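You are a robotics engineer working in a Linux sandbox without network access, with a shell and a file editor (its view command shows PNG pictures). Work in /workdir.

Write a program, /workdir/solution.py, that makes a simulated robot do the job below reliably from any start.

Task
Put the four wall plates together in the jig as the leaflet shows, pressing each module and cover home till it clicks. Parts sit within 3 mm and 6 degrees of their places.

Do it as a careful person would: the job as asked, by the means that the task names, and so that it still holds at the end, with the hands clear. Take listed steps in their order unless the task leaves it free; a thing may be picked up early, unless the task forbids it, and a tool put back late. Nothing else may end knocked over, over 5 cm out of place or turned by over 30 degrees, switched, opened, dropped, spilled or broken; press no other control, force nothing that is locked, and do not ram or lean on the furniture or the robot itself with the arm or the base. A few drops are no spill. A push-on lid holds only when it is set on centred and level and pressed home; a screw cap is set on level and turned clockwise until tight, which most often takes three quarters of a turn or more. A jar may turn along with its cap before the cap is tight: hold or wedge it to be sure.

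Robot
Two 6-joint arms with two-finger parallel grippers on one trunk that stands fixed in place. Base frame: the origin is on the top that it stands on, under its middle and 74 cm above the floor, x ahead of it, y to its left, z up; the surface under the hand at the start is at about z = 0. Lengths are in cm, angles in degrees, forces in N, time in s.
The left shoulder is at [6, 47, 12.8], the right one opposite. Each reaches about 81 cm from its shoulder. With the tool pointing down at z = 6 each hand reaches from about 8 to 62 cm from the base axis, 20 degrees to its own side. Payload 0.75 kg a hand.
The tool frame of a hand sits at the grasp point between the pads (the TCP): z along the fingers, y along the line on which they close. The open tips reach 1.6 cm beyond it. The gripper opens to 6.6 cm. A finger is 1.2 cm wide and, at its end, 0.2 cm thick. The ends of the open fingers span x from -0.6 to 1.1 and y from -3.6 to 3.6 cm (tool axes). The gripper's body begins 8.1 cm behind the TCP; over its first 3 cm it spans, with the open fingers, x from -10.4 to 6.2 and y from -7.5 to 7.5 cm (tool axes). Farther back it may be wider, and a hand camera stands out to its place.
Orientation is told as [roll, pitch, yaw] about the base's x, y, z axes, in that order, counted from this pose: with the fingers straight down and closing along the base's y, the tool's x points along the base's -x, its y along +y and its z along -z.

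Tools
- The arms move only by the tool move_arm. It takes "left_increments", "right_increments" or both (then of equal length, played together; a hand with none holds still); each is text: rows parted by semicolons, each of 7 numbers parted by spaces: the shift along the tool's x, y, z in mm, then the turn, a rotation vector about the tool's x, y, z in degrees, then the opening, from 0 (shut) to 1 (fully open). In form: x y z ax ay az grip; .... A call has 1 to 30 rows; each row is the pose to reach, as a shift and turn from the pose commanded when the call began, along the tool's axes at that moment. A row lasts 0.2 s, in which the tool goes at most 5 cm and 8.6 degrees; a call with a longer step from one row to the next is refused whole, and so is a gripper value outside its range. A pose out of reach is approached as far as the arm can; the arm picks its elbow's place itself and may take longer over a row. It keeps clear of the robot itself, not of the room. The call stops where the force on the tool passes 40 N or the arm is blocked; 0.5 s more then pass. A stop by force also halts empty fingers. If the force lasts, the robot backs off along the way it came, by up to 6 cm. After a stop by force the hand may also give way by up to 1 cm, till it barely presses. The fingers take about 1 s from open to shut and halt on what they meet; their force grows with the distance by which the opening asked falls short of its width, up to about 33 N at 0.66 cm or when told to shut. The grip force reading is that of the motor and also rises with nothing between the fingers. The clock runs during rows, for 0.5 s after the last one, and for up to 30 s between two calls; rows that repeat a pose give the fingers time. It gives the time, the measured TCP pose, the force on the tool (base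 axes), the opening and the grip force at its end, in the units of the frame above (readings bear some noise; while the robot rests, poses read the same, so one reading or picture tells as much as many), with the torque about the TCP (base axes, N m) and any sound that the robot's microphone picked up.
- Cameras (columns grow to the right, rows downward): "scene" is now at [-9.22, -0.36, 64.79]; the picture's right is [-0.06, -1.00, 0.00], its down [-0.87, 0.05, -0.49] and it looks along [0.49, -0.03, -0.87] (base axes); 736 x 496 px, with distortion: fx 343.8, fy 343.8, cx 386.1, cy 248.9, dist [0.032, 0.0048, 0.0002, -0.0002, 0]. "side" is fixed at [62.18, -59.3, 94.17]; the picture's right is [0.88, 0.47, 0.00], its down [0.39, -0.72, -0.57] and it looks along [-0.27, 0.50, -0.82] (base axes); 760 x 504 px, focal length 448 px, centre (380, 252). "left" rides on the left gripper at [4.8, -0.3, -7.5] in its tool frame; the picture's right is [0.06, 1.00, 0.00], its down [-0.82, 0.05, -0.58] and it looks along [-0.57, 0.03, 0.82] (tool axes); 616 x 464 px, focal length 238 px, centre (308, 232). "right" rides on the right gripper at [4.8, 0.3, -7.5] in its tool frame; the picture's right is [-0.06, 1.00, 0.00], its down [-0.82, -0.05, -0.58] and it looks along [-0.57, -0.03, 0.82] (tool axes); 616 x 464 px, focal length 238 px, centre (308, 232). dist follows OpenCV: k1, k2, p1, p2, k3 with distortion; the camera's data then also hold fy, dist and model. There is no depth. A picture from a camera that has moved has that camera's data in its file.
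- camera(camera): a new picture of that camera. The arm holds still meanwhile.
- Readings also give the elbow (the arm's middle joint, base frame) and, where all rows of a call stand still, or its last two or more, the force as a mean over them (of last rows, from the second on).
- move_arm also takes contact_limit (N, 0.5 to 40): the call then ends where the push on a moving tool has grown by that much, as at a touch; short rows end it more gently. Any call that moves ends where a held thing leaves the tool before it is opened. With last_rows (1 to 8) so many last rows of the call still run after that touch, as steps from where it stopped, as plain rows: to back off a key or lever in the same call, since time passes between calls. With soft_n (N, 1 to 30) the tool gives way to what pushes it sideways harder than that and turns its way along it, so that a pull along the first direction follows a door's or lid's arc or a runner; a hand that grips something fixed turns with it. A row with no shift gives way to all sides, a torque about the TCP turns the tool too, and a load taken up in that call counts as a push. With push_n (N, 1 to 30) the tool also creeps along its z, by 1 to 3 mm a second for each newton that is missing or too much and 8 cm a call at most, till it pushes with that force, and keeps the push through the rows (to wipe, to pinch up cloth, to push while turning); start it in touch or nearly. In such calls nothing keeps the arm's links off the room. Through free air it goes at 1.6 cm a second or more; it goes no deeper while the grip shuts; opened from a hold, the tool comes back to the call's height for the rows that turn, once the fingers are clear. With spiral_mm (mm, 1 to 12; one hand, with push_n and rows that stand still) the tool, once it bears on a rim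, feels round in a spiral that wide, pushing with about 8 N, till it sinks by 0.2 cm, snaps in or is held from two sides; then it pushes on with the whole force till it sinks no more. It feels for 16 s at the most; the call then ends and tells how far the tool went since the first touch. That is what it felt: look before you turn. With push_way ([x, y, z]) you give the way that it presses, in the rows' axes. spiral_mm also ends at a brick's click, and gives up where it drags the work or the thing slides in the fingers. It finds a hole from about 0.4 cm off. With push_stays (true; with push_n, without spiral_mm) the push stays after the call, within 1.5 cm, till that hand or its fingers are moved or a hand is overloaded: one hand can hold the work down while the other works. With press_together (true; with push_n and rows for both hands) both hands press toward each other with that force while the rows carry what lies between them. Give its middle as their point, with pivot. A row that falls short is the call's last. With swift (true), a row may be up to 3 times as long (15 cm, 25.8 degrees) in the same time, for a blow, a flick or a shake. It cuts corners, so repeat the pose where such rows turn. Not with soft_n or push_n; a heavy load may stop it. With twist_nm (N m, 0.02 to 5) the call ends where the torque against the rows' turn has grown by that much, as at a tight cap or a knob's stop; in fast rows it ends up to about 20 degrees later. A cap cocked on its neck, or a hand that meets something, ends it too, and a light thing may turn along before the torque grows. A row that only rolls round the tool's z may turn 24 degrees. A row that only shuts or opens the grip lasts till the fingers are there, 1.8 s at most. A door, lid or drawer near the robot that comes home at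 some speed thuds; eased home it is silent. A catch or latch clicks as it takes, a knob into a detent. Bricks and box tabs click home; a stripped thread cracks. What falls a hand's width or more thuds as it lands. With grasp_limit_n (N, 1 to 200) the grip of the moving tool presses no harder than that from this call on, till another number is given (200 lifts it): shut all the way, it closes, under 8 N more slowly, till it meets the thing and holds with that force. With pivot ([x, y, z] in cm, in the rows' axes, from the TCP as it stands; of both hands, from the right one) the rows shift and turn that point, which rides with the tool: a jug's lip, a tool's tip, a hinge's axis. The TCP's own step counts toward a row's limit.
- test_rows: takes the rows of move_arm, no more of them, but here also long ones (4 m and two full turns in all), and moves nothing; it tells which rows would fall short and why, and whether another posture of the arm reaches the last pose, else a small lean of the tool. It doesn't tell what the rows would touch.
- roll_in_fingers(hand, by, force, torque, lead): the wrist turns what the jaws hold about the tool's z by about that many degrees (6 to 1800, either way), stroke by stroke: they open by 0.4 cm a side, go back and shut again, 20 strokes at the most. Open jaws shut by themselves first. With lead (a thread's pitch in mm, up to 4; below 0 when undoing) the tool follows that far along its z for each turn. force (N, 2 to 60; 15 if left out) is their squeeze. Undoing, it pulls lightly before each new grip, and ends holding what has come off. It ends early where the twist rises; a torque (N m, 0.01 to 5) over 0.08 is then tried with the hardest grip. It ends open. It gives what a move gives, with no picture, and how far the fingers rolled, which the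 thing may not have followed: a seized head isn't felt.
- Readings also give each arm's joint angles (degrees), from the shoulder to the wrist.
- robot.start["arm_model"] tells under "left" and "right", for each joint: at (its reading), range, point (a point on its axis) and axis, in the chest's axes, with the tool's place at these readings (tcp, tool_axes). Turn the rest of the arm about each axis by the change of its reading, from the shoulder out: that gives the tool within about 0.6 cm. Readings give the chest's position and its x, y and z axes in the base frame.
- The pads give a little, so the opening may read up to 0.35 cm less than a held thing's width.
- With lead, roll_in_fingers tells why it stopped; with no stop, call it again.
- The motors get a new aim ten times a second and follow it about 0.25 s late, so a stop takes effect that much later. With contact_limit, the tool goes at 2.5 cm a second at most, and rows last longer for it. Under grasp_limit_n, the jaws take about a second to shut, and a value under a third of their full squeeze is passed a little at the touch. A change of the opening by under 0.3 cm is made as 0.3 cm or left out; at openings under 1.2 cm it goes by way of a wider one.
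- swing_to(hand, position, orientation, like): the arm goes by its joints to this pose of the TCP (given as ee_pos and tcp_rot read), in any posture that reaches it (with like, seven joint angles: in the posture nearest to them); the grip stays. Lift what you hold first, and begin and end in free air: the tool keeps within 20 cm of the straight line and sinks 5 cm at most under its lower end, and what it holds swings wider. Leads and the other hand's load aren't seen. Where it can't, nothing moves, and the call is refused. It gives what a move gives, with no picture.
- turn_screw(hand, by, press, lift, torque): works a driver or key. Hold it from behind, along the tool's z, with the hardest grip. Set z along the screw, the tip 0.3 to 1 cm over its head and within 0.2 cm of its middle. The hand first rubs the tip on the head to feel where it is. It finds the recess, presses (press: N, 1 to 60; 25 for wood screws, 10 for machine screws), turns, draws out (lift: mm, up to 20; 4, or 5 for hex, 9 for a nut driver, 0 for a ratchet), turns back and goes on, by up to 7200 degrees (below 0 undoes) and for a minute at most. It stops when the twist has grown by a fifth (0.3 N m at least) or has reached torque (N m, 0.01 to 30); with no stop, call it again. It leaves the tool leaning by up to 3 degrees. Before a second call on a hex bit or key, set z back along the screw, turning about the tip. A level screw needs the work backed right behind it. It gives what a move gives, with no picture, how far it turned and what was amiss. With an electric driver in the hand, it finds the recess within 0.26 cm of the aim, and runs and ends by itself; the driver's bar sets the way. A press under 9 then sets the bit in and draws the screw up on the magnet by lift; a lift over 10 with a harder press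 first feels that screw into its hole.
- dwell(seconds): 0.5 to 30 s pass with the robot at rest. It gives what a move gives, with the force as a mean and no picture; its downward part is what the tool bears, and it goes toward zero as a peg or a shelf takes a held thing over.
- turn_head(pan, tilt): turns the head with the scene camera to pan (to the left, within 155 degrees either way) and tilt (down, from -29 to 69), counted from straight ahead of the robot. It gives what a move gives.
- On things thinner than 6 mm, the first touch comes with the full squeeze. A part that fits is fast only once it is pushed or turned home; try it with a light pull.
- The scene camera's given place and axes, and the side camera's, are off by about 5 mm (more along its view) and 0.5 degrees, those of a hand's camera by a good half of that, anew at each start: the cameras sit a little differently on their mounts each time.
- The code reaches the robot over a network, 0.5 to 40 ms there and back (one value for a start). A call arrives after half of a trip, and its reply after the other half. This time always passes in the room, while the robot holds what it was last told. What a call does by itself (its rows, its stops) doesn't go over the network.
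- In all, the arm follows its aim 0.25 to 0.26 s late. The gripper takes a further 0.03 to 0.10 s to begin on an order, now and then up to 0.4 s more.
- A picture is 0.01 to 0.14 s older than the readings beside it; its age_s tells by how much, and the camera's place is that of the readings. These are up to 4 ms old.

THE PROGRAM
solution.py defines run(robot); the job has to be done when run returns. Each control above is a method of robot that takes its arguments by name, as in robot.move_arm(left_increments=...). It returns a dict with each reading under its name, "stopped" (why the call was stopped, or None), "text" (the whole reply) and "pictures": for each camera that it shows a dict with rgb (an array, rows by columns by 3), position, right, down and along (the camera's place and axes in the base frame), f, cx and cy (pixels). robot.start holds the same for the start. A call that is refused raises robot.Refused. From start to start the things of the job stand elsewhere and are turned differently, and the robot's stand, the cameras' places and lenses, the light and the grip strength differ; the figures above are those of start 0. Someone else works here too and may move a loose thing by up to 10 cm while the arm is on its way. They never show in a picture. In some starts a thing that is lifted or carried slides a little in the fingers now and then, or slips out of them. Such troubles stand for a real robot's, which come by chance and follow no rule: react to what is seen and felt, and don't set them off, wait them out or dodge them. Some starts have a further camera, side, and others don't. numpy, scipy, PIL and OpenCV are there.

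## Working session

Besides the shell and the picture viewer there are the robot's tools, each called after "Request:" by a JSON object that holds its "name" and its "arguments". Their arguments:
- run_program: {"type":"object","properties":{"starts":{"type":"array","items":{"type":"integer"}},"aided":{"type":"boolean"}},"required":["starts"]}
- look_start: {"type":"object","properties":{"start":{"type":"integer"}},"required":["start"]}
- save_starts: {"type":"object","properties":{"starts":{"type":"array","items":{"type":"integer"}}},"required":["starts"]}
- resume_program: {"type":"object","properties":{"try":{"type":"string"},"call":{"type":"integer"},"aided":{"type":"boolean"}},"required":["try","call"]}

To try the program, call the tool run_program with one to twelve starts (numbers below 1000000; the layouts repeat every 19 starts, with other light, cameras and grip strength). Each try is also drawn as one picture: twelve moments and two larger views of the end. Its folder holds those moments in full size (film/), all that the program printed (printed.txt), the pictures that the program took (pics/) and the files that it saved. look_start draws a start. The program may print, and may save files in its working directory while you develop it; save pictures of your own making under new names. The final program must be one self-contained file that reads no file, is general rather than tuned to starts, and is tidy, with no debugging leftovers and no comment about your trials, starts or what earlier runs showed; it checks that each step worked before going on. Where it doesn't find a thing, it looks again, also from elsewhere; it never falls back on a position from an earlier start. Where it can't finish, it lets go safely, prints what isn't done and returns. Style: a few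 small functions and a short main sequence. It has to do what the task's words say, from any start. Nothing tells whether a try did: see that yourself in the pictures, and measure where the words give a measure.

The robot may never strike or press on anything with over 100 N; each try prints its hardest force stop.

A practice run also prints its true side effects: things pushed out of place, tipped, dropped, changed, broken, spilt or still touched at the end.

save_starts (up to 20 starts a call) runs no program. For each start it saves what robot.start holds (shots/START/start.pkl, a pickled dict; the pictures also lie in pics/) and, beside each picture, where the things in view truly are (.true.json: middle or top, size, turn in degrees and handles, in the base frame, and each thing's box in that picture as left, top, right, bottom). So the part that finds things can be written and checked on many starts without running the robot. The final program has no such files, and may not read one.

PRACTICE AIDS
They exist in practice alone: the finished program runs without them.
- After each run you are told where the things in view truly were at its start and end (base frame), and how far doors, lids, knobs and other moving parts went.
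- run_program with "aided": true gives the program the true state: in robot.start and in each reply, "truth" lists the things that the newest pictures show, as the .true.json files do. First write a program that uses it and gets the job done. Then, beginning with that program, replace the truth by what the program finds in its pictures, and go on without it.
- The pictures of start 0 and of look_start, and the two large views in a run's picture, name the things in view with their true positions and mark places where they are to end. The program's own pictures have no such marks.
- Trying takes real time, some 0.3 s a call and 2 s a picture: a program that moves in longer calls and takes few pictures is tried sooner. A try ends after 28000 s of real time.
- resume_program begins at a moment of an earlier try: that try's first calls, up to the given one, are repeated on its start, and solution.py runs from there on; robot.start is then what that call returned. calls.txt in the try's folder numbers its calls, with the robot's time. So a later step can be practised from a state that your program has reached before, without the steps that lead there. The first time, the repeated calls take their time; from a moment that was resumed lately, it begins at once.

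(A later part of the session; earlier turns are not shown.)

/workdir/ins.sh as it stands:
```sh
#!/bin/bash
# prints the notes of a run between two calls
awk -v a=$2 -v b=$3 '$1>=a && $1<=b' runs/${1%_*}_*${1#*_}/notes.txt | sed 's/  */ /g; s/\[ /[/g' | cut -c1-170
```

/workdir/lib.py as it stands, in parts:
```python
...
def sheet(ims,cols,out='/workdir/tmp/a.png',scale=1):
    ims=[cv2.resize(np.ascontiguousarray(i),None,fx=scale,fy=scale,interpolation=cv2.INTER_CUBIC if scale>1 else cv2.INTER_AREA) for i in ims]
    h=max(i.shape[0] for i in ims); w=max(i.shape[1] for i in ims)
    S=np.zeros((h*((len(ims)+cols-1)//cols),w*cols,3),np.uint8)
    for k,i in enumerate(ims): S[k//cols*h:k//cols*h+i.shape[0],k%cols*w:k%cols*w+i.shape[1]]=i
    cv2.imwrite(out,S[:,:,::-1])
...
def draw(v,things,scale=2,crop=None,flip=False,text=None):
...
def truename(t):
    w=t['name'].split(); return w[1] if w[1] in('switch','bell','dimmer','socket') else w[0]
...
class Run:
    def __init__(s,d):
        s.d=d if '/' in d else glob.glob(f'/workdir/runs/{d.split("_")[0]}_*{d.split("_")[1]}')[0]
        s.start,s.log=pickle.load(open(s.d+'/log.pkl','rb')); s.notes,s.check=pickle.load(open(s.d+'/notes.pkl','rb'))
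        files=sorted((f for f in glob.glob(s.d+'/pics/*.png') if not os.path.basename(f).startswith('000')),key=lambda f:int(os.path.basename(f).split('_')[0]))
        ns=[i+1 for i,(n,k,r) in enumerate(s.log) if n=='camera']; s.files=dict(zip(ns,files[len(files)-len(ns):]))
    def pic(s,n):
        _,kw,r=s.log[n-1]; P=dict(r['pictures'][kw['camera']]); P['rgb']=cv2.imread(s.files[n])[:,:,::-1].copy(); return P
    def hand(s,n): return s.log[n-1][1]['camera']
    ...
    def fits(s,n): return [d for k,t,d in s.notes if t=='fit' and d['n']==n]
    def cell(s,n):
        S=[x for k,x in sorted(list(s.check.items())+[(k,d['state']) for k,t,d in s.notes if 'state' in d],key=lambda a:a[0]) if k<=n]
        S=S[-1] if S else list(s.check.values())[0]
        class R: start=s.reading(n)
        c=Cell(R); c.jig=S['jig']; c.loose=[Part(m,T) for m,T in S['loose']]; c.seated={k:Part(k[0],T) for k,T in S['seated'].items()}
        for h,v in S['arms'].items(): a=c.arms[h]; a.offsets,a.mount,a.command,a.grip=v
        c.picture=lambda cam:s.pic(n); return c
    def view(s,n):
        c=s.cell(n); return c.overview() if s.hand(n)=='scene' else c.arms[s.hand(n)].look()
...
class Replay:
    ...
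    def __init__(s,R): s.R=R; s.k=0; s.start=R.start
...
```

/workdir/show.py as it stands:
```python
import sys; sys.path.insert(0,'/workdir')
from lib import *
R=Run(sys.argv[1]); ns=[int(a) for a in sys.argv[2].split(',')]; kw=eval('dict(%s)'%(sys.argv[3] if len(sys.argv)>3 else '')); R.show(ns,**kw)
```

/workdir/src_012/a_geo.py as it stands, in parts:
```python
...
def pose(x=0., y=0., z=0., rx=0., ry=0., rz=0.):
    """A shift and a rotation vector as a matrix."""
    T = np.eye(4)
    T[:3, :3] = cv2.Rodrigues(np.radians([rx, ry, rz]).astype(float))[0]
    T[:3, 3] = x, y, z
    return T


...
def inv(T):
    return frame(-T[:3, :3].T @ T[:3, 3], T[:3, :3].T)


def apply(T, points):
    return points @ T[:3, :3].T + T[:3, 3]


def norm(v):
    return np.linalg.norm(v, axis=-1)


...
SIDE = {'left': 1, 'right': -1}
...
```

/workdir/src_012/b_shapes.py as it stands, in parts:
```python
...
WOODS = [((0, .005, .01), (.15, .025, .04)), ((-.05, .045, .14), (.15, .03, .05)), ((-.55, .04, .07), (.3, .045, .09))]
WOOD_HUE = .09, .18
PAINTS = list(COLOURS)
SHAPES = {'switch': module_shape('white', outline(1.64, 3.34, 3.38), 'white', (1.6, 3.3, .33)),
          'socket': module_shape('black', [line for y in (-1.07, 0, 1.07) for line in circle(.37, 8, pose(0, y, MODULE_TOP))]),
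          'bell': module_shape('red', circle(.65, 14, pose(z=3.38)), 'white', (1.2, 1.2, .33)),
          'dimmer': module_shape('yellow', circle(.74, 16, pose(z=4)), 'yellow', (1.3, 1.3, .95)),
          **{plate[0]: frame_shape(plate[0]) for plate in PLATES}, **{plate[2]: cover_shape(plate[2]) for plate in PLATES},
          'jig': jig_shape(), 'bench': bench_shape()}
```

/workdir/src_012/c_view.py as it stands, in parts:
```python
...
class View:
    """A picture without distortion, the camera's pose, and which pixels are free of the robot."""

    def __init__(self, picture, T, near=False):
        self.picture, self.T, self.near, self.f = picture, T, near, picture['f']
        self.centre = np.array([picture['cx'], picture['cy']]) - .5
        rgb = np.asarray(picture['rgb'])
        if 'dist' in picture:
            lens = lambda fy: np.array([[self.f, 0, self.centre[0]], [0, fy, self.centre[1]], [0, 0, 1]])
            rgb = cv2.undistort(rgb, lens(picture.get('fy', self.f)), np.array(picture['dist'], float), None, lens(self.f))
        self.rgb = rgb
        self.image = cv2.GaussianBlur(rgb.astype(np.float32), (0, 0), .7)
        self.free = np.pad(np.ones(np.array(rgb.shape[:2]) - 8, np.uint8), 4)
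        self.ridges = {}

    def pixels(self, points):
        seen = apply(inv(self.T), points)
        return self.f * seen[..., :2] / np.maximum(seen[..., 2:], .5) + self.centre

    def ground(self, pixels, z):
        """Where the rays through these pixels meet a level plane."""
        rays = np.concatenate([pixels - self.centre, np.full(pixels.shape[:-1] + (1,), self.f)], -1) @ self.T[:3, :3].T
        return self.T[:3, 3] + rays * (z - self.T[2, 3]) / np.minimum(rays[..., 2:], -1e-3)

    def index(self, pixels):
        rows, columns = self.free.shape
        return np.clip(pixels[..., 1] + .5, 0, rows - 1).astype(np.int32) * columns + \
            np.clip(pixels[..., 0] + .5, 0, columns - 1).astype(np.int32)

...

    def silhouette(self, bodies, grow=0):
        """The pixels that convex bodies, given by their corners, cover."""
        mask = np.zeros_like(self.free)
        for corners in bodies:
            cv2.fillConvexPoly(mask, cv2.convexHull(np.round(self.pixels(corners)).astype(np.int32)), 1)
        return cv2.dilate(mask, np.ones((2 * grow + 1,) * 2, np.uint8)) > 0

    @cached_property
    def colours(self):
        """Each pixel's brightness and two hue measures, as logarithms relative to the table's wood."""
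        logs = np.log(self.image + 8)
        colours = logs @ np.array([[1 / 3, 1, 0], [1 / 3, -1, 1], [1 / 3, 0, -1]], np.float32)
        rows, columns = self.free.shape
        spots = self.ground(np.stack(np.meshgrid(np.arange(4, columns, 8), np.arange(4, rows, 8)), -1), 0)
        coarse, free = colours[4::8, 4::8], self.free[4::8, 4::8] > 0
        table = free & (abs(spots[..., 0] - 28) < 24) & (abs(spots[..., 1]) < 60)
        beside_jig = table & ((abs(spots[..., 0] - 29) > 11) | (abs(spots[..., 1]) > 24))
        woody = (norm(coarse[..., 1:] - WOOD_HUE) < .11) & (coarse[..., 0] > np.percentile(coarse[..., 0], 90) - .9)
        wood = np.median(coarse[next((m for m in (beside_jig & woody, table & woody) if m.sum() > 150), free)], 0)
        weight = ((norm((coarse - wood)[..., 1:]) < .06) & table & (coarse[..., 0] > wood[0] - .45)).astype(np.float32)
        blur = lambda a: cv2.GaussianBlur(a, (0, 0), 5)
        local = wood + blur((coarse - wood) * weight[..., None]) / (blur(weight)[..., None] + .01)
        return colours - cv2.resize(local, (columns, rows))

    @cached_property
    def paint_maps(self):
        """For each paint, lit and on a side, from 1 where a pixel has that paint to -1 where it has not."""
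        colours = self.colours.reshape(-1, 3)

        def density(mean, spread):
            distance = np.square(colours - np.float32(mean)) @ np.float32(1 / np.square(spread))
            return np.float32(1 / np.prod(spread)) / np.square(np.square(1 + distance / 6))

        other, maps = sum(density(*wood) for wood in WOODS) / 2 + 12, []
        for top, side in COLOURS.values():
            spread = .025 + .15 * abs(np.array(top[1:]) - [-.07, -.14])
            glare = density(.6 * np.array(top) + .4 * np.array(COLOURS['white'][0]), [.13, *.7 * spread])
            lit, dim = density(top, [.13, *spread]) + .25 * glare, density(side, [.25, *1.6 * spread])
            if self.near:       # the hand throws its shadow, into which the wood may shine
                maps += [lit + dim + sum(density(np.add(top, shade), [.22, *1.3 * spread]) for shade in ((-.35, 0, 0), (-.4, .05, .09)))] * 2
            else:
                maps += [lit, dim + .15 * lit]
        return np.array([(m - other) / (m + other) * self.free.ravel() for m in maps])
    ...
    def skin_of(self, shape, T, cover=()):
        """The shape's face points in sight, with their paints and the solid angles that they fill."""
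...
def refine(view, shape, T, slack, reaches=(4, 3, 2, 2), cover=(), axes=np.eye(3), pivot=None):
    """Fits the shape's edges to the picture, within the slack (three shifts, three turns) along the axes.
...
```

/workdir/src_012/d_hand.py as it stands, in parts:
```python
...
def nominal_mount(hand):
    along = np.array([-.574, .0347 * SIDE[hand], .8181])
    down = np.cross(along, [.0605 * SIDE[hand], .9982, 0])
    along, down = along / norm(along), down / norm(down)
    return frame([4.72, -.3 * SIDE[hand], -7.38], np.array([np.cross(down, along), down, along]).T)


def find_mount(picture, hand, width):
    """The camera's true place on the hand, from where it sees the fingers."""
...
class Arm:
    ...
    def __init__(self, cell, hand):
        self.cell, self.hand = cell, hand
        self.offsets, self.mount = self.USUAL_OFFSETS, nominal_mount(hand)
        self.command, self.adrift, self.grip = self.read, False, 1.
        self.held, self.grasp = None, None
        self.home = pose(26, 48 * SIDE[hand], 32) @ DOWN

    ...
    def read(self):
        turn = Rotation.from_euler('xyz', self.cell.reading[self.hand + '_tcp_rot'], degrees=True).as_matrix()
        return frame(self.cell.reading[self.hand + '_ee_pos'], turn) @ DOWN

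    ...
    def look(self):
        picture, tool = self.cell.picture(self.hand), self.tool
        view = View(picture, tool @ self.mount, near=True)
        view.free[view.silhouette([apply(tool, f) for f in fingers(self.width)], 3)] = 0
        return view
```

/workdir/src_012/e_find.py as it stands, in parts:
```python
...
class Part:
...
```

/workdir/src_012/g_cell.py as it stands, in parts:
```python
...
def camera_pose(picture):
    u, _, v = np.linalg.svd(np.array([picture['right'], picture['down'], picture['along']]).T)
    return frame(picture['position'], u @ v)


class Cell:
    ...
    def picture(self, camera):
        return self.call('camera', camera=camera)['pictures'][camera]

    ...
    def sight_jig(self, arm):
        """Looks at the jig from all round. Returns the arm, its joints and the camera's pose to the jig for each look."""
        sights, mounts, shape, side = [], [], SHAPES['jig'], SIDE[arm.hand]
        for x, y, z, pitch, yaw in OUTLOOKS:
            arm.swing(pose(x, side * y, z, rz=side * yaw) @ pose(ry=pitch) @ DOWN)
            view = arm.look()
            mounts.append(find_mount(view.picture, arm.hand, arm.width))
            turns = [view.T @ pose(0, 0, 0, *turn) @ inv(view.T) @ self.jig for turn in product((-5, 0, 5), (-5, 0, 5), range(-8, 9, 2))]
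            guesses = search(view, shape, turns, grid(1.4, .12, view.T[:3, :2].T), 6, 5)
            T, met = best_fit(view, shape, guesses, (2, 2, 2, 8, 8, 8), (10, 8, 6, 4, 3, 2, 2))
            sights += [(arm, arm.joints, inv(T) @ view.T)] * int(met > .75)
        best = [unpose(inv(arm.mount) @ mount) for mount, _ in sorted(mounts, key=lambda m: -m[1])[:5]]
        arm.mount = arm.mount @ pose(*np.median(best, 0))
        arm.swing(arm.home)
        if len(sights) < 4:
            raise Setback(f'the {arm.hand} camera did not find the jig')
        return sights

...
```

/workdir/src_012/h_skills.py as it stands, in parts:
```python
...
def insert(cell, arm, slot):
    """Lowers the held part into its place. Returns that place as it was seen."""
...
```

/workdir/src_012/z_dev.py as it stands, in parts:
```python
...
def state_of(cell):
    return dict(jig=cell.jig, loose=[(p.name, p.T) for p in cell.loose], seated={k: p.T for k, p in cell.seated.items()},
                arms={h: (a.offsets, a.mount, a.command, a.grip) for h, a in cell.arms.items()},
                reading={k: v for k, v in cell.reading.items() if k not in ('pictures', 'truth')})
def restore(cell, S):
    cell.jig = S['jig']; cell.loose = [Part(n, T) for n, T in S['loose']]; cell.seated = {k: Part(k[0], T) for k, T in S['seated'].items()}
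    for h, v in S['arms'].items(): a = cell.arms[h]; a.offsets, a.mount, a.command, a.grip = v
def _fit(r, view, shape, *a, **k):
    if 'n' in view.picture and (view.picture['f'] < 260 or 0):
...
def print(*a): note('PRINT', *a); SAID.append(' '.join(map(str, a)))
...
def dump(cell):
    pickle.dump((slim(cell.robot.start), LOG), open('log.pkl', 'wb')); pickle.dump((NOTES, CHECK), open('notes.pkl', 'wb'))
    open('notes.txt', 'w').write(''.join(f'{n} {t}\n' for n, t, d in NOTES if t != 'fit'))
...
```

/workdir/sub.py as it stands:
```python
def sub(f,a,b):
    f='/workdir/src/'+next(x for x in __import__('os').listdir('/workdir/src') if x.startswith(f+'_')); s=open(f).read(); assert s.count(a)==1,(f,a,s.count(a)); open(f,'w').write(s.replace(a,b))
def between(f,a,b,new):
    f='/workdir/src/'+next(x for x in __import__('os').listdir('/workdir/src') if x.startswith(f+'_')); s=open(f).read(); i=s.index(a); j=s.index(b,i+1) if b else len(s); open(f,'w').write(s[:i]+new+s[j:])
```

```bash
cd /workdir && ./ins.sh 012_3041 455 530 | cut -c1-150
```

```text
455 width 0.0 -> 4.09
456 slide left to [30.33 18.93 5.66] miss [-0.05 -0.05 0.09] F [-0.6, 1.0, -5.1]
457 held socket top 6.38 grade 1.65 w 4.09 grasp [0.1 -0. 0.03 -0.23 -0.01 0.14]
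457 done take 
458 travel left to [30.15 -1.97 7.44] miss [-0. -0.18 0.11]
459 held socket top 8.18 grade 1.41 w 4.09 grasp [0.1 -0.02 0.06 -0.17 -0.29 0.13]
459 seat ('socket', 1, 1) [0.1 -0.05 -0.12 -0. 0.03 -0.08]
460 slide left to [30.27 -2.04 5.64] miss [0.01 -0.07 0.14] F [0.9, -1.2, 3.8]
461 held socket top 6.26 grade 1.32 w 4.09 grasp [0.14 -0.01 -0.03 -0.34 -0.18 0.17]
461 seat ('socket', 1, 1) [0.08 -0.04 -0.12 -0. 0.04 0.01]
462 slide left to [30.2 -2.02 5.74] miss [-0.04 -0.05 0.21] F [-4.0, 7.8, -4.1]
463 slide left to [30.2 -2.02 5.74] miss [-0.02 -0. -0.24] F [-2.2, 3.6, -4.2]
464 slide left to [30.2 -2.02 5.74] miss [0.01 -0.09 -0.04] F [7.7, -12.6, -0.5]
465 slide left to [30.2 -2.02 3.34] miss [-0.08 0.06 -0.54] F [2.4, -2.3, 9.8]
465 FAULT abort
465 SETBACK in insert fault test
465 PRINT Trying again: fault test.
466 slide left to [30.29 -2.08 6.87] miss [-0.02 0.07 0.14] F [-0.1, 0.6, -5.8]
468 travel left to [30.5 16.41 4.8 ] miss [0.01 0.01 0.02]
469 held socket top 5.56 grade 1.52 w 4.09 grasp [0.15 -0.01 -0.01 -0.33 -0.26 0.15]
470 slide left to [30.5 16.41 2.3 ] miss [-0.04 0.02 -0.5 ] F [0.6, 1.5, 11.0]
471 slide left to [30.5 16.41 2.3 ] miss [-0.05 0.04 -0.45] F [0.7, -2.1, 12.5]
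472 width 5.4 -> 5.39
473 slide left to [30.45 16.52 5.75] miss [0.05 -0.04 -0.1 ] F [-0.6, 0.5, -5.6]
473 done set_down 
473 done free_hand 
473 done free_hand 
474 travel left to [25.65 48. 30.4 ] miss [0.01 0.14 -0.13]
475 survey 11 loose 9 seated t 737.7
476 plan socket [30.94 16.43 1.53] left cost 0.0 w 4.18 open 5.4 tilt 0 final ()
478 travel left to [30.94 16.43 5.56] miss [-0. -0.04 0.12]
479 hunt 1 [30.37 16.74 0.77 6.82 -2.3 92.16] grade 1.36
479 hunt 17 [30.62 17.34 0.74 11.62 -14.53 89.17] grade 1.77
479 done look_closely 
480 plan socket [30.57 16.9 2.21] left cost -1.0 w 4.18 open 5.4 tilt 17 final ()
482 travel left to [30.54 16.69 6.54] miss [-0.03 -0.02 -0.06]
483 hunt 1 [30.63 16.1 0.51 -4.61 1.5 90. ] grade 1.90
483 done look_closely 
484 plan socket [30.57 16.2 2.04] left cost -3.0 w 4.18 open 5.4 tilt 4 final ()
484 done approach 
485 slide left to [30.55 16.25 4.5 ] miss [0.05 -0.04 -0.12] F [4.6, -7.8, -2.5]
486 slide left to [30.55 16.25 2.78] miss [0.06 0.03 0. ] F [0.7, -1.6, 3.3]
487 width 0.0 -> 4.09
488 slide left to [30.47 16.27 6.21] miss [-0.01 -0.04 -0.07] F [0.6, 0.6, -4.4]
489 held socket top 7.22 grade 1.41 w 4.09 grasp [0.04 -0.01 0.05 -0.3 -0.63 0.37]
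489 done take 
491 travel left to [30.23 -1.98 7.42] miss [0.03 -0.17 0.34]
492 held socket top 7.92 grade 1.29 w 4.09 grasp [0.02 -0.02 0.05 -0.52 -0.51 0.9 ]
492 seat ('socket', 1, 1) [0.31 -0.55 0.12 -0.02 0.03 0.57]
493 slide left to [30.56 -2.52 5.89] miss [0.03 0.05 0.11] F [-7.9, 15.4, -2.1]
494 held socket top 6.60 grade 1.21 w 4.09 grasp [0.04 -0.02 0.04 -0.61 -0.74 1.03]
494 seat ('socket', 1, 1) [0.11 -0.04 0.01 0.02 0.05 0.2 ]
495 slide left to [30.35 -2.02 5.8 ] miss [-0. -0.01 0.14] F [9.7, -17.6, 1.2]
496 slide left to [30.35 -2.02 3.4 ] miss [-0.07 0.03 -0.3 ] F [4.0, -7.0, 11.4]
497 held socket top 4.61 grade 1.56 w 4.09 grasp [0.13 -0.02 0.03 -0.67 -4.82 0.74]
497 done insert 
498 width 5.4 -> 5.39
498 FAULT nopress
499 slide left to [30.37 -2.02 7.39] miss [-0.02 0.02 -0.25] F [-1.5, 1.5, -5.5]
500 plan socket [30.37 -2.05 3.01] right cost 0.0 w 4.18 open 5.4 tilt 4 final ()
501 travel left to [25.65 48. 30.4 ] miss [-0.03 0.01 -0.03]
502 travel right to [30.42 -2.05 7.11] miss [0.09 0.02 0.41]
503 hunt 1 [30.17 -2.07 1.55 0.28 4.25 0.57] grade 1.15
503 hunt 17 [30.16 -2.08 1.55 0.14 4.41 0.51] grade 1.15
503 done look_closely 
504 plan socket [30.3 -2.11 3.05] right cost -0.5 w 4.18 open 5.4 tilt 4 final ()
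506 travel right to [30.35 -2.09 7.19] miss [0.09 0.28 0.16]
507 done look_closely 
508 plan socket [30.24 -2.1 3.09] right cost -3.0 w 4.18 open 5.4 tilt 1 final ()
508 done approach 
509 slide right to [30.25 -2.08 5.46] miss [-0. 0.11 0.11] F [7.9, 13.0, -1.3]
510 slide right to [30.25 -2.08 3.84] miss [-0.03 0.2 0.19] F [0.8, 1.6, 3.8]
511 slide right to [30.25 -2.08 3.84] miss [0.01 0.16 0.21] F [-3.9, -9.5, -0.6]
512 width 0.0 -> 4.09
513 slide right to [30.23 -2.08 7.26] miss [0.11 -0.01 -0.02] F [-0.1, 0.3, -5.3]
514 held socket top 8.24 grade 1.14 w 4.09 grasp [-0.03 -0.01 0.15 -0.15 -0.48 0.49]
514 done take 
516 travel right to [30.3 -1.98 7.33] miss [0.1 0.05 0.28]
517 held socket top 7.96 grade 0.88 w 4.09 grasp [-0.01 -0.01 0.13 -0.26 -0.85 0.67]
517 seat ('socket', 1, 1) [-0.34 0.31 -0.14 -0.01 0.07 0.07]
518 slide right to [29.96 -1.67 5.55] miss [-0.03 0.09 0.32] F [1.2, 1.2, 4.1]
519 held socket top 6.17 grade 1.17 w 4.09 grasp [-0.03 -0. 0.14 -0.26 -0.91 0.95]
519 seat ('socket', 1, 1) [-0.43 0.46 0. 0. 0. -0.32]
520 slide right to [29.89 -1.51 5.68] miss [-0.06 0.01 0.08] F [3.1, 3.1, -4.5]
521 slide right to [29.89 -1.51 3.28] miss [-0.16 -0.14 -1.18] F [1.8, 1.6, 18.1]
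522 held socket top 5.28 grade 1.59 w 4.09 grasp [-0.28 -0. -0.23 -0.43 20.61 0.47]
522 done insert 
523 width 5.4 -> 5.39
524 slide right to [29.83 -1.52 6.15] miss [0.23 -0.12 -0.05] F [-0.2, 0.8, -4.7]
525 width 2.6 -> 2.59
526 TEXT heard: snap
526 slide right to [29.83 -1.52 5.15] miss [0.11 -0.04 -0.37] F [-2.4, -3.8, 7.1]
527 slide right to [29.83 -1.52 5.15] miss [0.1 -0.05 -0.37] F [-4.1, -8.3, 3.4]
528 slide right to [29.83 -1.52 5.15] miss [0.08 -0.08 -0.37] F [-2.4, -3.6, 5.5]
529 slide right to [29.83 -1.52 5.15] miss [0.06 -0.07 -0.34] F [2.3, 5.3, 10.3]
530 push 8 miss [0.02 -0.04 -1.32] F [-0.2, -0.2, 21.7]
530 done press 
```

```bash
cd /workdir && python3 show.py 012_3041 503,507,514,517,519,522 "cols=3,crop=(138,70,478,400),scale=1.5" && cat > /tmp/tr.py <<'E'
import sys; sys.path.insert(0,'/workdir')
from lib import *
R=Run(sys.argv[1]); names=sys.argv[4].split(',')
for n in R.files:
    if int(sys.argv[2])<=n<=int(sys.argv[3]):
        print(n,R.hand(n)[0],' | '.join('%s %s t%d'%(truename(t),t['centre'],t['tilt']) for t in R.log[n-1][2]['truth'] if truename(t) in names and abs(t['centre'][0]-30)<8 and abs(t['centre'][1]-float(sys.argv[5]))<4))
E
python3 /tmp/tr.py 012_3041 490 560 orange,socket,dimmer -2
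```

```text
492 l orange [29.8, -2.1, 5.5] t2 | dimmer [32.1, -2.0, 6.3] t2 | socket [29.8, -2.1, 6.6] t2
494 l orange [30.1, -2.9, 4.2] t2 | dimmer [32.4, -2.8, 5.1] t2 | socket [30.1, -2.9, 5.3] t2
497 l orange [30.0, -2.3, 2.2] t0 | dimmer [32.3, -2.3, 3.1] t0 | socket [30.0, -2.4, 3.2] t2
503 r orange [30.0, -2.3, 2.2] t0 | dimmer [32.3, -2.3, 3.1] t0 | socket [30.0, -2.4, 3.2] t1
507 r orange [30.0, -2.3, 2.2] t0 | dimmer [32.3, -2.3, 3.1] t0 | socket [30.0, -2.4, 3.2] t1
514 r orange [29.9, -2.3, 5.8] t1 | dimmer [32.2, -2.3, 6.6] t1 | socket [29.9, -2.3, 6.8] t1
517 r orange [29.8, -2.4, 5.5] t2 | dimmer [27.5, -2.4, 6.4] t2 | socket [29.8, -2.3, 6.6] t1
519 r orange [29.6, -2.1, 3.7] t2 | dimmer [27.3, -2.1, 4.6] t2 | socket [29.6, -2.0, 4.8] t2
522 r orange [29.6, -1.7, 3.4] t0 | dimmer [27.3, -1.7, 4.3] t0 | socket [29.6, -1.6, 4.0] t2
533 s orange [29.4, -1.5, 3.4] t1 | dimmer [27.1, -1.6, 4.3] t1 | socket [29.4, -1.5, 3.9] t2
537 r orange [29.4, -1.5, 3.4] t1 | dimmer [27.1, -1.6, 4.3] t1 | socket [29.4, -1.5, 3.9] t2
545 r orange [29.4, -1.5, 3.4] t1 | dimmer [27.1, -1.6, 4.3] t1 | socket [29.4, -1.5, 3.9] t2
547 r orange [29.4, -1.5, 3.4] t1 | dimmer [27.1, -1.6, 4.3] t1 | socket [29.4, -1.5, 3.9] t2
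553 r orange [29.4, -1.5, 3.4] t1 | dimmer [27.1, -1.6, 4.3] t1 | socket [29.4, -1.5, 3.9] t2
557 r orange [29.4, -1.5, 3.4] t1 | dimmer [27.1, -1.6, 4.3] t1 | socket [29.4, -1.5, 3.9] t2
```

View /workdir/tmp/a.png

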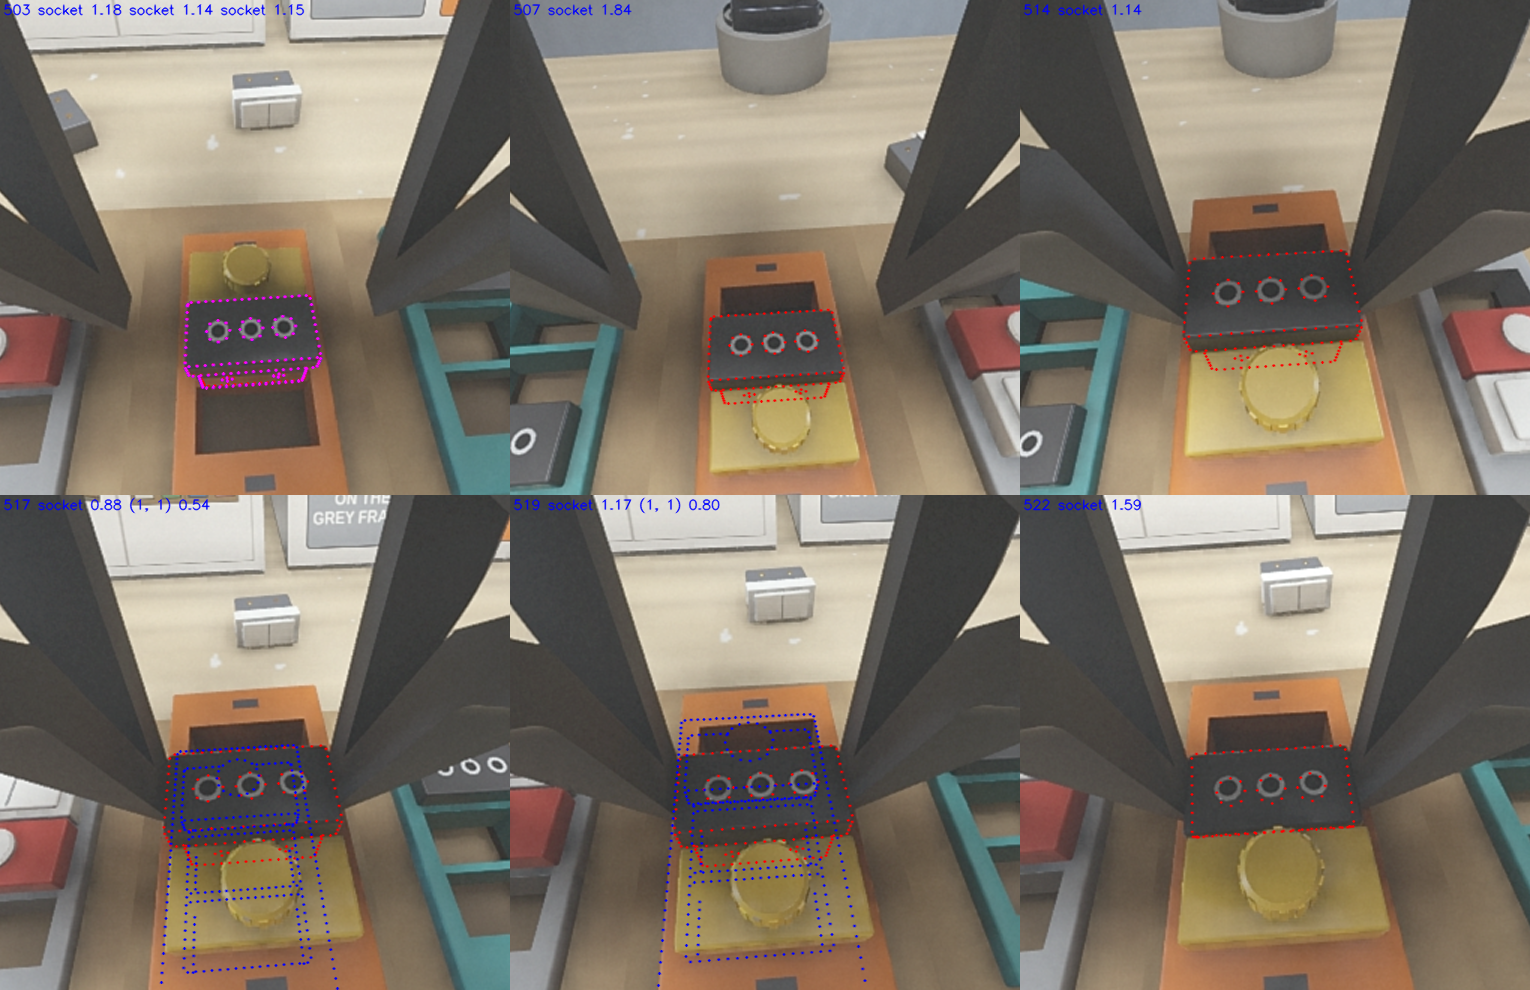

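```bash
cd /workdir && ./ins.sh 012_3049 652 692 | cut -c1-150; python3 - <<'E'
import sys; sys.path.insert(0,'/workdir')
from lib import *
R=Run('012_3049')
for n in (max(k for k in R.files if k<660 and R.hand(k)=='scene'),664):
    print(n,[(truename(t),t['centre'],t['tilt']) for t in R.log[n-1][2]['truth'] if truename(t)=='switch'])
    print([(p.name,p.middle) for p in R.cell(n).loose])
E
```

```text
652 width 5.4 -> 5.4
653 slide right to [23.5 -5.51 6.15] miss [-0.03 0.04 0.08] F [-0.9, 0.2, -4.7]
654 width 2.6 -> 2.58
655 slide right to [23.5 -5.51 5.15] miss [0.05 0.05 0.02] F [1.3, 1.9, 3.2]
656 push 8 miss [-0. 0.11 -0.55] F [0.2, -0.4, 14.8]
657 TEXT heard: snap
657 push 22 miss [0.01 0.1 -0.08] F [0.0, -3.1, 18.4]
657 done press 
658 slide right to [23.5 -5.51 7.38] miss [-0.07 0.04 -0.02] F [0.0, 0.0, -4.8]
658 ===== ('switch', 3, 2)
659 travel right to [25.65 -48. 30.4 ] miss [0.13 -0.03 -0.1 ]
660 survey 5 loose 15 seated t 1027.4
661 plan switch [46.28 -7.91 1.68] right cost 0.3 w 4.18 open 5.4 tilt 1 final ()
663 travel right to [46.27 -7.91 5.88] miss [0.05 0.07 0.03]
664 hunt 1 [46.16 -7.91 -0.18 -0.03 1.05 173.41] grade 0.69
664 hunt 17 [46.16 -7.91 -0.18 -0.03 1.05 173.41] grade 0.69
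664 SETBACK in look_closely the switch is not where it was
664 SETBACK in approach the switch is not where it was
664 PRINT Trying again: the switch is not where it was.
664 done free_hand 
665 width 7.6 -> 6.57
666 slide right to [46.24 -7.84 9.81] miss [0.05 -0. 0.38] F [-10.5, -11.3, -3.7]
666 done free_hand 
668 travel right to [25.65 -48. 30.4 ] miss [0.01 -0.09 0.08]
669 survey 5 loose 15 seated t 1071.5
670 plan switch [47.45 -7.93 1.69] right cost 0.8 w 4.18 open 5.4 tilt 0 final ()
672 travel right to [47.45 -7.93 5.88] miss [-0.02 0. 0.01]
673 hunt 1 [46.16 -7.91 -0.25 -0.82 -0.25 -6.27] grade 0.78
673 hunt 17 [46.16 -7.91 -0.25 -0.82 -0.25 -6.27] grade 0.78
673 SETBACK in look_closely the switch is not where it was
673 SETBACK in approach the switch is not where it was
673 PRINT Trying again: the switch is not where it was.
673 done free_hand 
674 width 7.6 -> 6.57
675 slide right to [47.48 -7.77 9.77] miss [0.07 0.11 0.32] F [-11.5, -11.6, -3.7]
675 done free_hand 
677 travel right to [25.65 -48. 30.4 ] miss [0. -0.13 0.16]
678 survey 5 loose 15 seated t 1119.6
679 plan switch [47.45 -7.93 1.69] right cost 0.8 w 4.18 open 5.4 tilt 0 final ()
681 travel right to [47.45 -7.93 5.88] miss [0.02 -0.07 0.04]
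682 hunt 1 [46.16 -7.9 -0.23 -0.48 -0.03 -6.46] grade 0.73
682 hunt 17 [46.16 -7.9 -0.23 -0.48 -0.03 -6.46] grade 0.73
682 SETBACK in look_closely the switch is not where it was
682 SETBACK in approach the switch is not where it was
682 PRINT Trying again: the switch is not where it was.
682 done free_hand 
683 width 7.6 -> 6.57
684 slide right to [47.45 -7.71 9.78] miss [-0.03 0.05 0.06] F [-13.6, -13.9, -3.1]
684 done free_hand 
686 travel right to [25.65 -48. 30.4 ] miss [0.09 -0.1 0.02]
687 survey 5 loose 15 seated t 1167.7
688 plan switch [47.46 -7.94 1.69] right cost 0.8 w 4.18 open 5.4 tilt 0 final ()
690 travel right to [47.46 -7.94 5.88] miss [0.07 -0.07 0.14]
691 hunt 1 [46.15 -7.88 -0.23 0.02 0.51 173.57] grade 0.79
691 hunt 17 [46.15 -7.88 -0.23 0.02 0.51 173.57] grade 0.79
691 SETBACK in look_closely the switch is not where it was
691 SETBACK in approach the switch is not where it was
691 PRINT Trying again: the switch is not where it was.
691 done free_hand 
692 width 7.6 -> 6.57
608 [('switch', [45.5, -8.1, 1.7], 0), ('switch', [27.3, 11.2, 2.8], 0), ('switch', [25.0, -5.7, 2.8], 0)]
[('white', array([ 41.6 , -28.71,   1.7 ])), ('green', array([ 10.31, -30.82,   0.53])), ('blue', array([ 39.21, -45.76,   1.1 ])), ('pink', array([ 29.81, -48.29,   1.2 ])), ('switch', array([46.28, -7.91,  1.68])), ('socket', array([12.77, 23.85,  1.04]))]
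664 [('switch', [45.5, -8.1, 1.7], 0), ('switch', [27.3, 11.2, 2.8], 0), ('switch', [25.1, -5.7, 2.8], 0)]
[('white', array([ 41.6 , -28.71,   1.7 ])), ('green', array([ 10.31, -30.82,   0.53])), ('blue', array([ 39.21, -45.76,   1.1 ])), ('pink', array([ 29.81, -48.29,   1.2 ])), ('switch', array([46.28, -7.91,  1.68]))]
```

```bash
cd /workdir && cat > /tmp/b2.py <<'E'
import sys; sys.path.insert(0,'/workdir')
from lib import *
R=Run('012_3049')
ims=[]
for n in (664,673):
    v=R.view(n); ims.append(v.rgb[::-1,::-1]); 
    m=v.paint_maps[2*PAINTS.index('white')].reshape(v.free.shape); ims.append(np.repeat(((m+1)*127).astype(np.uint8)[::-1,::-1,None],3,2))
    F=R.fits(n)[0]; ims.append(draw(v,[(SHAPES['switch'],F['T'])],1,None,True))
    px=v.pixels(apply(F['T'],np.array([0,0,3.38]))).astype(int); print(v.colours[px[1],px[0]],v.rgb[px[1],px[0]], refine(v,SHAPES['switch'],F['T'],[.1]*6)[1])
sheet(ims,3)
E
python3 /tmp/b2.py
```

```text
[-0.19  0.   -0.01] [113  93  81] 0.721626089548957
[-0.09  0.   -0.01] [132 110  97] 0.7968641010415697
```

View /workdir/tmp/a.png

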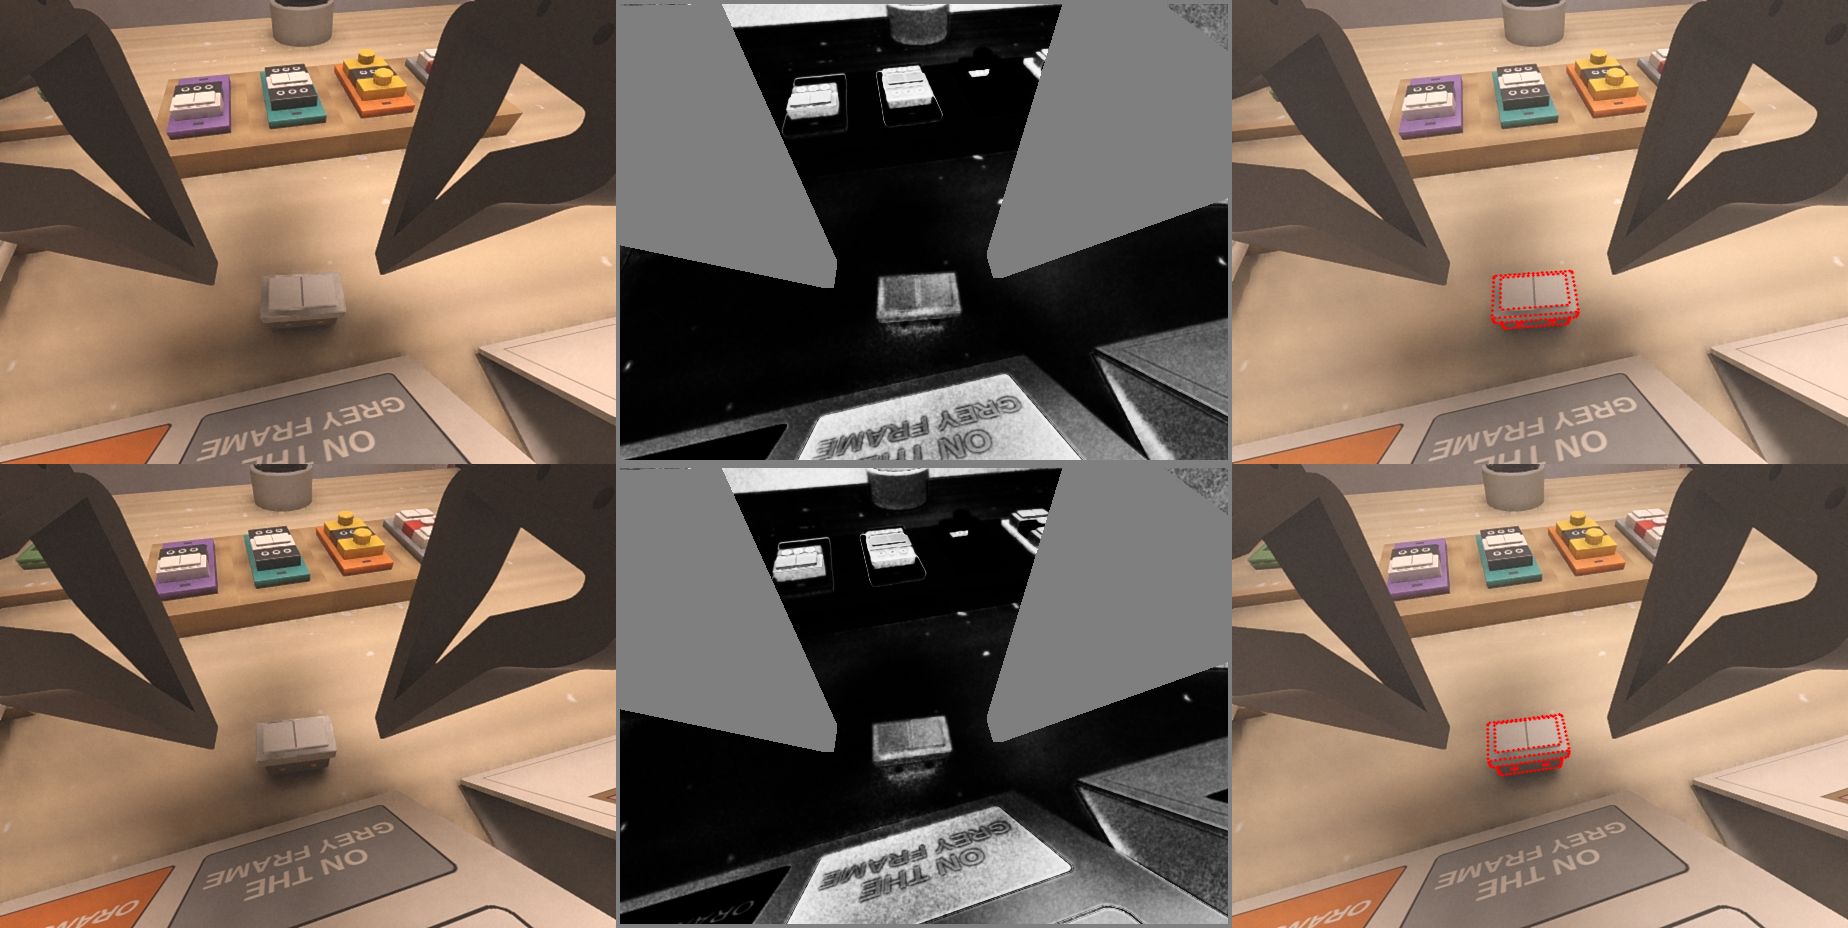

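```bash
cd /workdir && cat > /tmp/w1.py <<'E'
import sys; sys.path.insert(0,'/workdir')
from lib import *
def raw(v):
    logs = np.log(v.image + 8); colours = logs @ np.array([[1 / 3, 1, 0], [1 / 3, -1, 1], [1 / 3, 0, -1]], np.float32)
    rows, columns = v.free.shape
    spots = v.ground(np.stack(np.meshgrid(np.arange(4, columns, 8), np.arange(4, rows, 8)), -1), 0)
    return colours[4::8,4::8],spots,v.free[4::8,4::8]>0
for r in sys.argv[1:]:
    R=Run(r); out={'left':[],'right':[],'scene':[]}; cal={'left':[],'right':[],'scene':[]}
    for n in list(R.files)[:20]+list(R.files)[20::4]:
        h=R.hand(n); c=R.cell(n)
        if h=='scene': v=View(R.pic(n),camera_pose(R.pic(n)))
        else: v=c.arms[h].look()
        C,S,F=raw(v); J=apply(inv(c.jig),S)
        m=F&(S[...,0]>6)&(J[...,0]<20)&(abs(S[...,1])<55)&((abs(J[...,0])>11)|(abs(J[...,1])>21))
        if m.sum()>100: (cal if n<39 else out)[h].append(np.median(C[m],0))
    for h in out:
        A=np.array(out[h]); print(r,h,len(A),'cal',np.median(cal[h],0),np.std(cal[h],0),'med',np.median(A,0),'5%',np.percentile(A,5,0),'95%',np.percentile(A,95,0))
E
python3 /tmp/w1.py 012_3049 011_2119 010_1907 011_2123 012_3051 012_3058
```

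```text
012_3049 left 24 cal [5.09 0.11 0.16] [0.09 0.   0.  ] med [5.05 0.12 0.16] 5% [4.76 0.11 0.14] 95% [5.26 0.13 0.17]
012_3049 right 15 cal [5.14 0.21 0.23] [0.09 0.   0.01] med [5.03 0.22 0.23] 5% [4.86 0.21 0.22] 95% [5.2  0.22 0.24]
012_3049 scene 7 cal [5.13 0.06 0.15] [0. 0. 0.] med [5.18 0.06 0.15] 5% [5.13 0.06 0.15] 95% [5.18 0.06 0.15]
011_2119 left 17 cal [5.06 0.06 0.14] [0.16 0.01 0.01] med [4.98 0.07 0.15] 5% [4.72 0.05 0.12] 95% [5.1  0.09 0.17]
011_2119 right 24 cal [5.14 0.07 0.14] [0.05 0.01 0.01] med [4.95 0.07 0.15] 5% [4.82 0.06 0.13] 95% [5.2  0.09 0.17]
011_2119 scene 7 cal [5.   0.07 0.15] [0. 0. 0.] med [5.03 0.07 0.15] 5% [4.99 0.07 0.15] 95% [5.05 0.07 0.15]
010_1907 left 22 cal [5.13 0.1  0.18] [0.13 0.01 0.01] med [5.13 0.11 0.19] 5% [4.78 0.09 0.17] 95% [5.25 0.13 0.2 ]
010_1907 right 22 cal [5.16 0.09 0.16] [0.04 0.01 0.01] med [5.   0.09 0.17] 5% [4.77 0.08 0.15] 95% [5.26 0.12 0.2 ]
010_1907 scene 6 cal [5.13 0.09 0.15] [0. 0. 0.] med [5.14 0.1  0.15] 5% [5.1  0.09 0.15] 95% [5.15 0.1  0.15]
011_2123 left 22 cal [5.07 0.07 0.18] [0.09 0.01 0.01] med [5.07 0.09 0.19] 5% [4.72 0.06 0.16] 95% [5.28 0.1  0.21]
011_2123 right 23 cal [5.15 0.13 0.22] [0.06 0.   0.01] med [4.94 0.13 0.22] 5% [4.78 0.12 0.21] 95% [5.21 0.14 0.24]
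011_2123 scene 5 cal [5.02 0.11 0.19] [0. 0. 0.] med [5.04 0.11 0.2 ] 5% [5.01 0.11 0.19] 95% [5.06 0.11 0.2 ]
012_3051 left 23 cal [5.07 0.12 0.19] [0.13 0.01 0.01] med [5.04 0.12 0.2 ] 5% [4.81 0.1  0.18] 95% [5.31 0.14 0.21]
012_3051 right 24 cal [4.92 0.11 0.18] [0.07 0.   0.01] med [4.76 0.12 0.19] 5% [4.48 0.1  0.18] 95% [5.05 0.13 0.2 ]
012_3051 scene 9 cal [5.19 0.12 0.18] [0. 0. 0.] med [5.2  0.12 0.19] 5% [5.16 0.12 0.19] 95% [5.22 0.12 0.19]
012_3058 left 19 cal [5.08 0.13 0.19] [0.11 0.01 0.01] med [4.98 0.14 0.2 ] 5% [4.8  0.12 0.19] 95% [5.11 0.15 0.21]
012_3058 right 33 cal [5.24 0.09 0.17] [0.05 0.   0.01] med [5.07 0.1  0.16] 5% [4.77 0.07 0.12] 95% [5.35 0.11 0.18]
012_3058 scene 6 cal [5.02 0.1  0.17] [0. 0. 0.] med [5.04 0.1  0.18] 5% [5.   0.1  0.18] 95% [5.06 0.1  0.18]
```

```bash
cd /workdir && python3 - <<'E'
from sub import *
sub('b',"WOOD_HUE = .09, .18\n","")
sub('c','''    def __init__(self, picture, T, near=False):
        self.picture, self.T, self.near, self.f = picture, T, near, picture['f']''','''    def __init__(self, picture, T, near=False, hue=None):
        self.picture, self.T, self.near, self.hue, self.f = picture, T, near, hue, picture['f']''')
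between('c','''    @cached_property
    def colours(self):''','''    @cached_property
    def paint_maps''','''    @cached_property
    def logs(self):
        """Each pixel's brightness and two hue measures, as logarithms."""
        return np.log(self.image + 8) @ np.array([[1 / 3, 1, 0], [1 / 3, -1, 1], [1 / 3, 0, -1]], np.float32)

    def table_masks(self):
        """Of every eighth pixel: those that show the table beside the jig, the whole table, and anything but the robot."""
        rows, columns = self.free.shape
        x, y, _ = self.ground(np.stack(np.meshgrid(np.arange(4, columns, 8), np.arange(4, rows, 8))).T, 0).T
        free = self.free[4::8, 4::8] > 0
        table = free & (abs(x - 28) < 24) & (abs(y) < 60)
        return table & ((abs(x - 29) > 11) | (abs(y) > 24)), table, free

    def wood_hue(self):
        return np.median(self.logs[4::8, 4::8][next(m for m in self.table_masks() if m.sum() > 150)], 0)[1:]

    @cached_property
    def colours(self):
        """The logarithms relative to those of the table's wood near by."""
        coarse, masks, hue = self.logs[4::8, 4::8], self.table_masks(), self.wood_hue() if self.hue is None else self.hue
        woody = (norm(coarse[..., 1:] - hue) < .07) & (coarse[..., 0] > np.percentile(coarse[..., 0], 90) - .9)
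        wood = np.float32([np.median(coarse[next((m & woody for m in masks if (m & woody).sum() > 150), masks[2]), 0]), *hue])
        weight = (woody & masks[1] & (coarse[..., 0] > wood[0] - .45)).astype(np.float32)
        blur = lambda a: cv2.GaussianBlur(a, (0, 0), 5)
        local = wood + blur((coarse - wood) * weight[..., None]) / (blur(weight)[..., None] + .01)
        return self.logs - cv2.resize(local, self.free.shape[::-1])

''')
sub('d',"self.offsets, self.mount = self.USUAL_OFFSETS, nominal_mount(hand)","self.offsets, self.mount, self.hue = self.USUAL_OFFSETS, nominal_mount(hand), None")
sub('d',"View(picture, tool @ self.mount, near=True)","View(picture, tool @ self.mount, True, self.hue)")
sub('g',"sights, mounts, shape, side = [], [], SHAPES['jig'], SIDE[arm.hand]","sights, mounts, hues, shape, side = [], [], [], SHAPES['jig'], SIDE[arm.hand]")
sub('g',"""            mounts.append(find_mount(view.picture, arm.hand, arm.width))
""","""            mounts.append(find_mount(view.picture, arm.hand, arm.width))
            hues.append(view.wood_hue())
""")
sub('g',"""        arm.mount = arm.mount @ pose(*np.median(best, 0))
""","""        arm.mount, arm.hue = arm.mount @ pose(*np.median(best, 0)), np.median(hues, 0)
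""")
sub('z',"arms={h: (a.offsets, a.mount, a.command, a.grip) for h, a in cell.arms.items()},","arms={h: (a.offsets, a.mount, a.command, a.grip) for h, a in cell.arms.items()}, hues={h: a.hue for h, a in cell.arms.items()},")
sub('z',"a.offsets, a.mount, a.command, a.grip = v\n","a.offsets, a.mount, a.command, a.grip = v; a.hue = S['hues'][h]\n")
s=open('lib.py').read()
s=s.replace("        c.picture=lambda cam:s.pic(n); return c\n","""        if n>38:
            for h in c.arms: c.arms[h].hue=s.hue(h)
        c.picture=lambda cam:s.pic(n); return c
    def hue(s,h):
        if not hasattr(s,'hues'): s.hues={k:np.median([s.view(n).wood_hue() for n in s.files if n<39 and s.hand(n)==k],0) for k in ('left','right')}
        return s.hues[h]
""")
open('lib.py','w').write(s)
E
cat > /tmp/q1.py <<'E'
# grades at the logged final poses: right kind against the other kinds, with the present colour code
import sys,os; sys.path.insert(0,'/workdir')
from lib import *
from multiprocessing import Pool
cv2.setNumThreads(1)
MODS=('switch','socket','bell','dimmer')
def one(r):
    R=Run(r); out=[]
    for n,t,d in R.notes:
        what='held' if t.startswith('held') else 'look' if t.startswith('done look_closely') or t.startswith('SETBACK in look_closely') else None
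        if not what or n not in R.files: continue
        f=R.fits(n)[0]; name=f['name']; v=R.view(n); m=Part(name,f['T']).middle
        there=any(truename(x)==name and norm(m-x['centre'])<2.2 for x in R.log[n-1][2]['truth'])
        def col(nm):
            p,paint,area=v.skin_of(SHAPES[nm],f['T']); return v.paint_maps[paint,v.index(v.pixels(p))]@area/area.sum()
        e=refine(v,SHAPES[name],f['T'],[.02]*6,(2,))[1]
        out.append((r,n,what,name,there,t.startswith('SET'),e,col(name),max([col(k) for k in MODS if k!=name]) if name in MODS else -1,f['grade']))
    return out
runs=sys.argv[1:]
O=sum(Pool(2).map(one,runs,1),[]); pickle.dump(O,open('/tmp/q1.pkl','wb'))
for what in('look','held'):
    for name in SHAPES:
        A=np.array([o[6:] for o in O if o[2]==what and o[3]==name and (o[4] or not o[5])])
        if len(A): print(what,name.ljust(7),len(A),'edge',np.percentile(A[:,0],[0,3,50]),'colour',np.percentile(A[:,1],[0,3,50]),'sum',np.percentile(A[:,0]+A[:,1],[0,3,50]),'old',np.percentile(A[:,3],[0,3,50]),'other',np.percentile(A[:,2],[50,100]))
for o in sorted(O,key=lambda o:o[6]+o[7])[:25]: print(o[:6],np.array(o[6:]))
E
time python3 /tmp/q1.py 012_3049 012_3051 012_3053 012_3058 011_2119 011_2123 010_1907 011_2110 011_2113 011_2125 010_1917 011_2116
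```

```text
Still running in the background as job /tmp/bash_jobs.1000/9bb755c63e3e (pid 6597).
```

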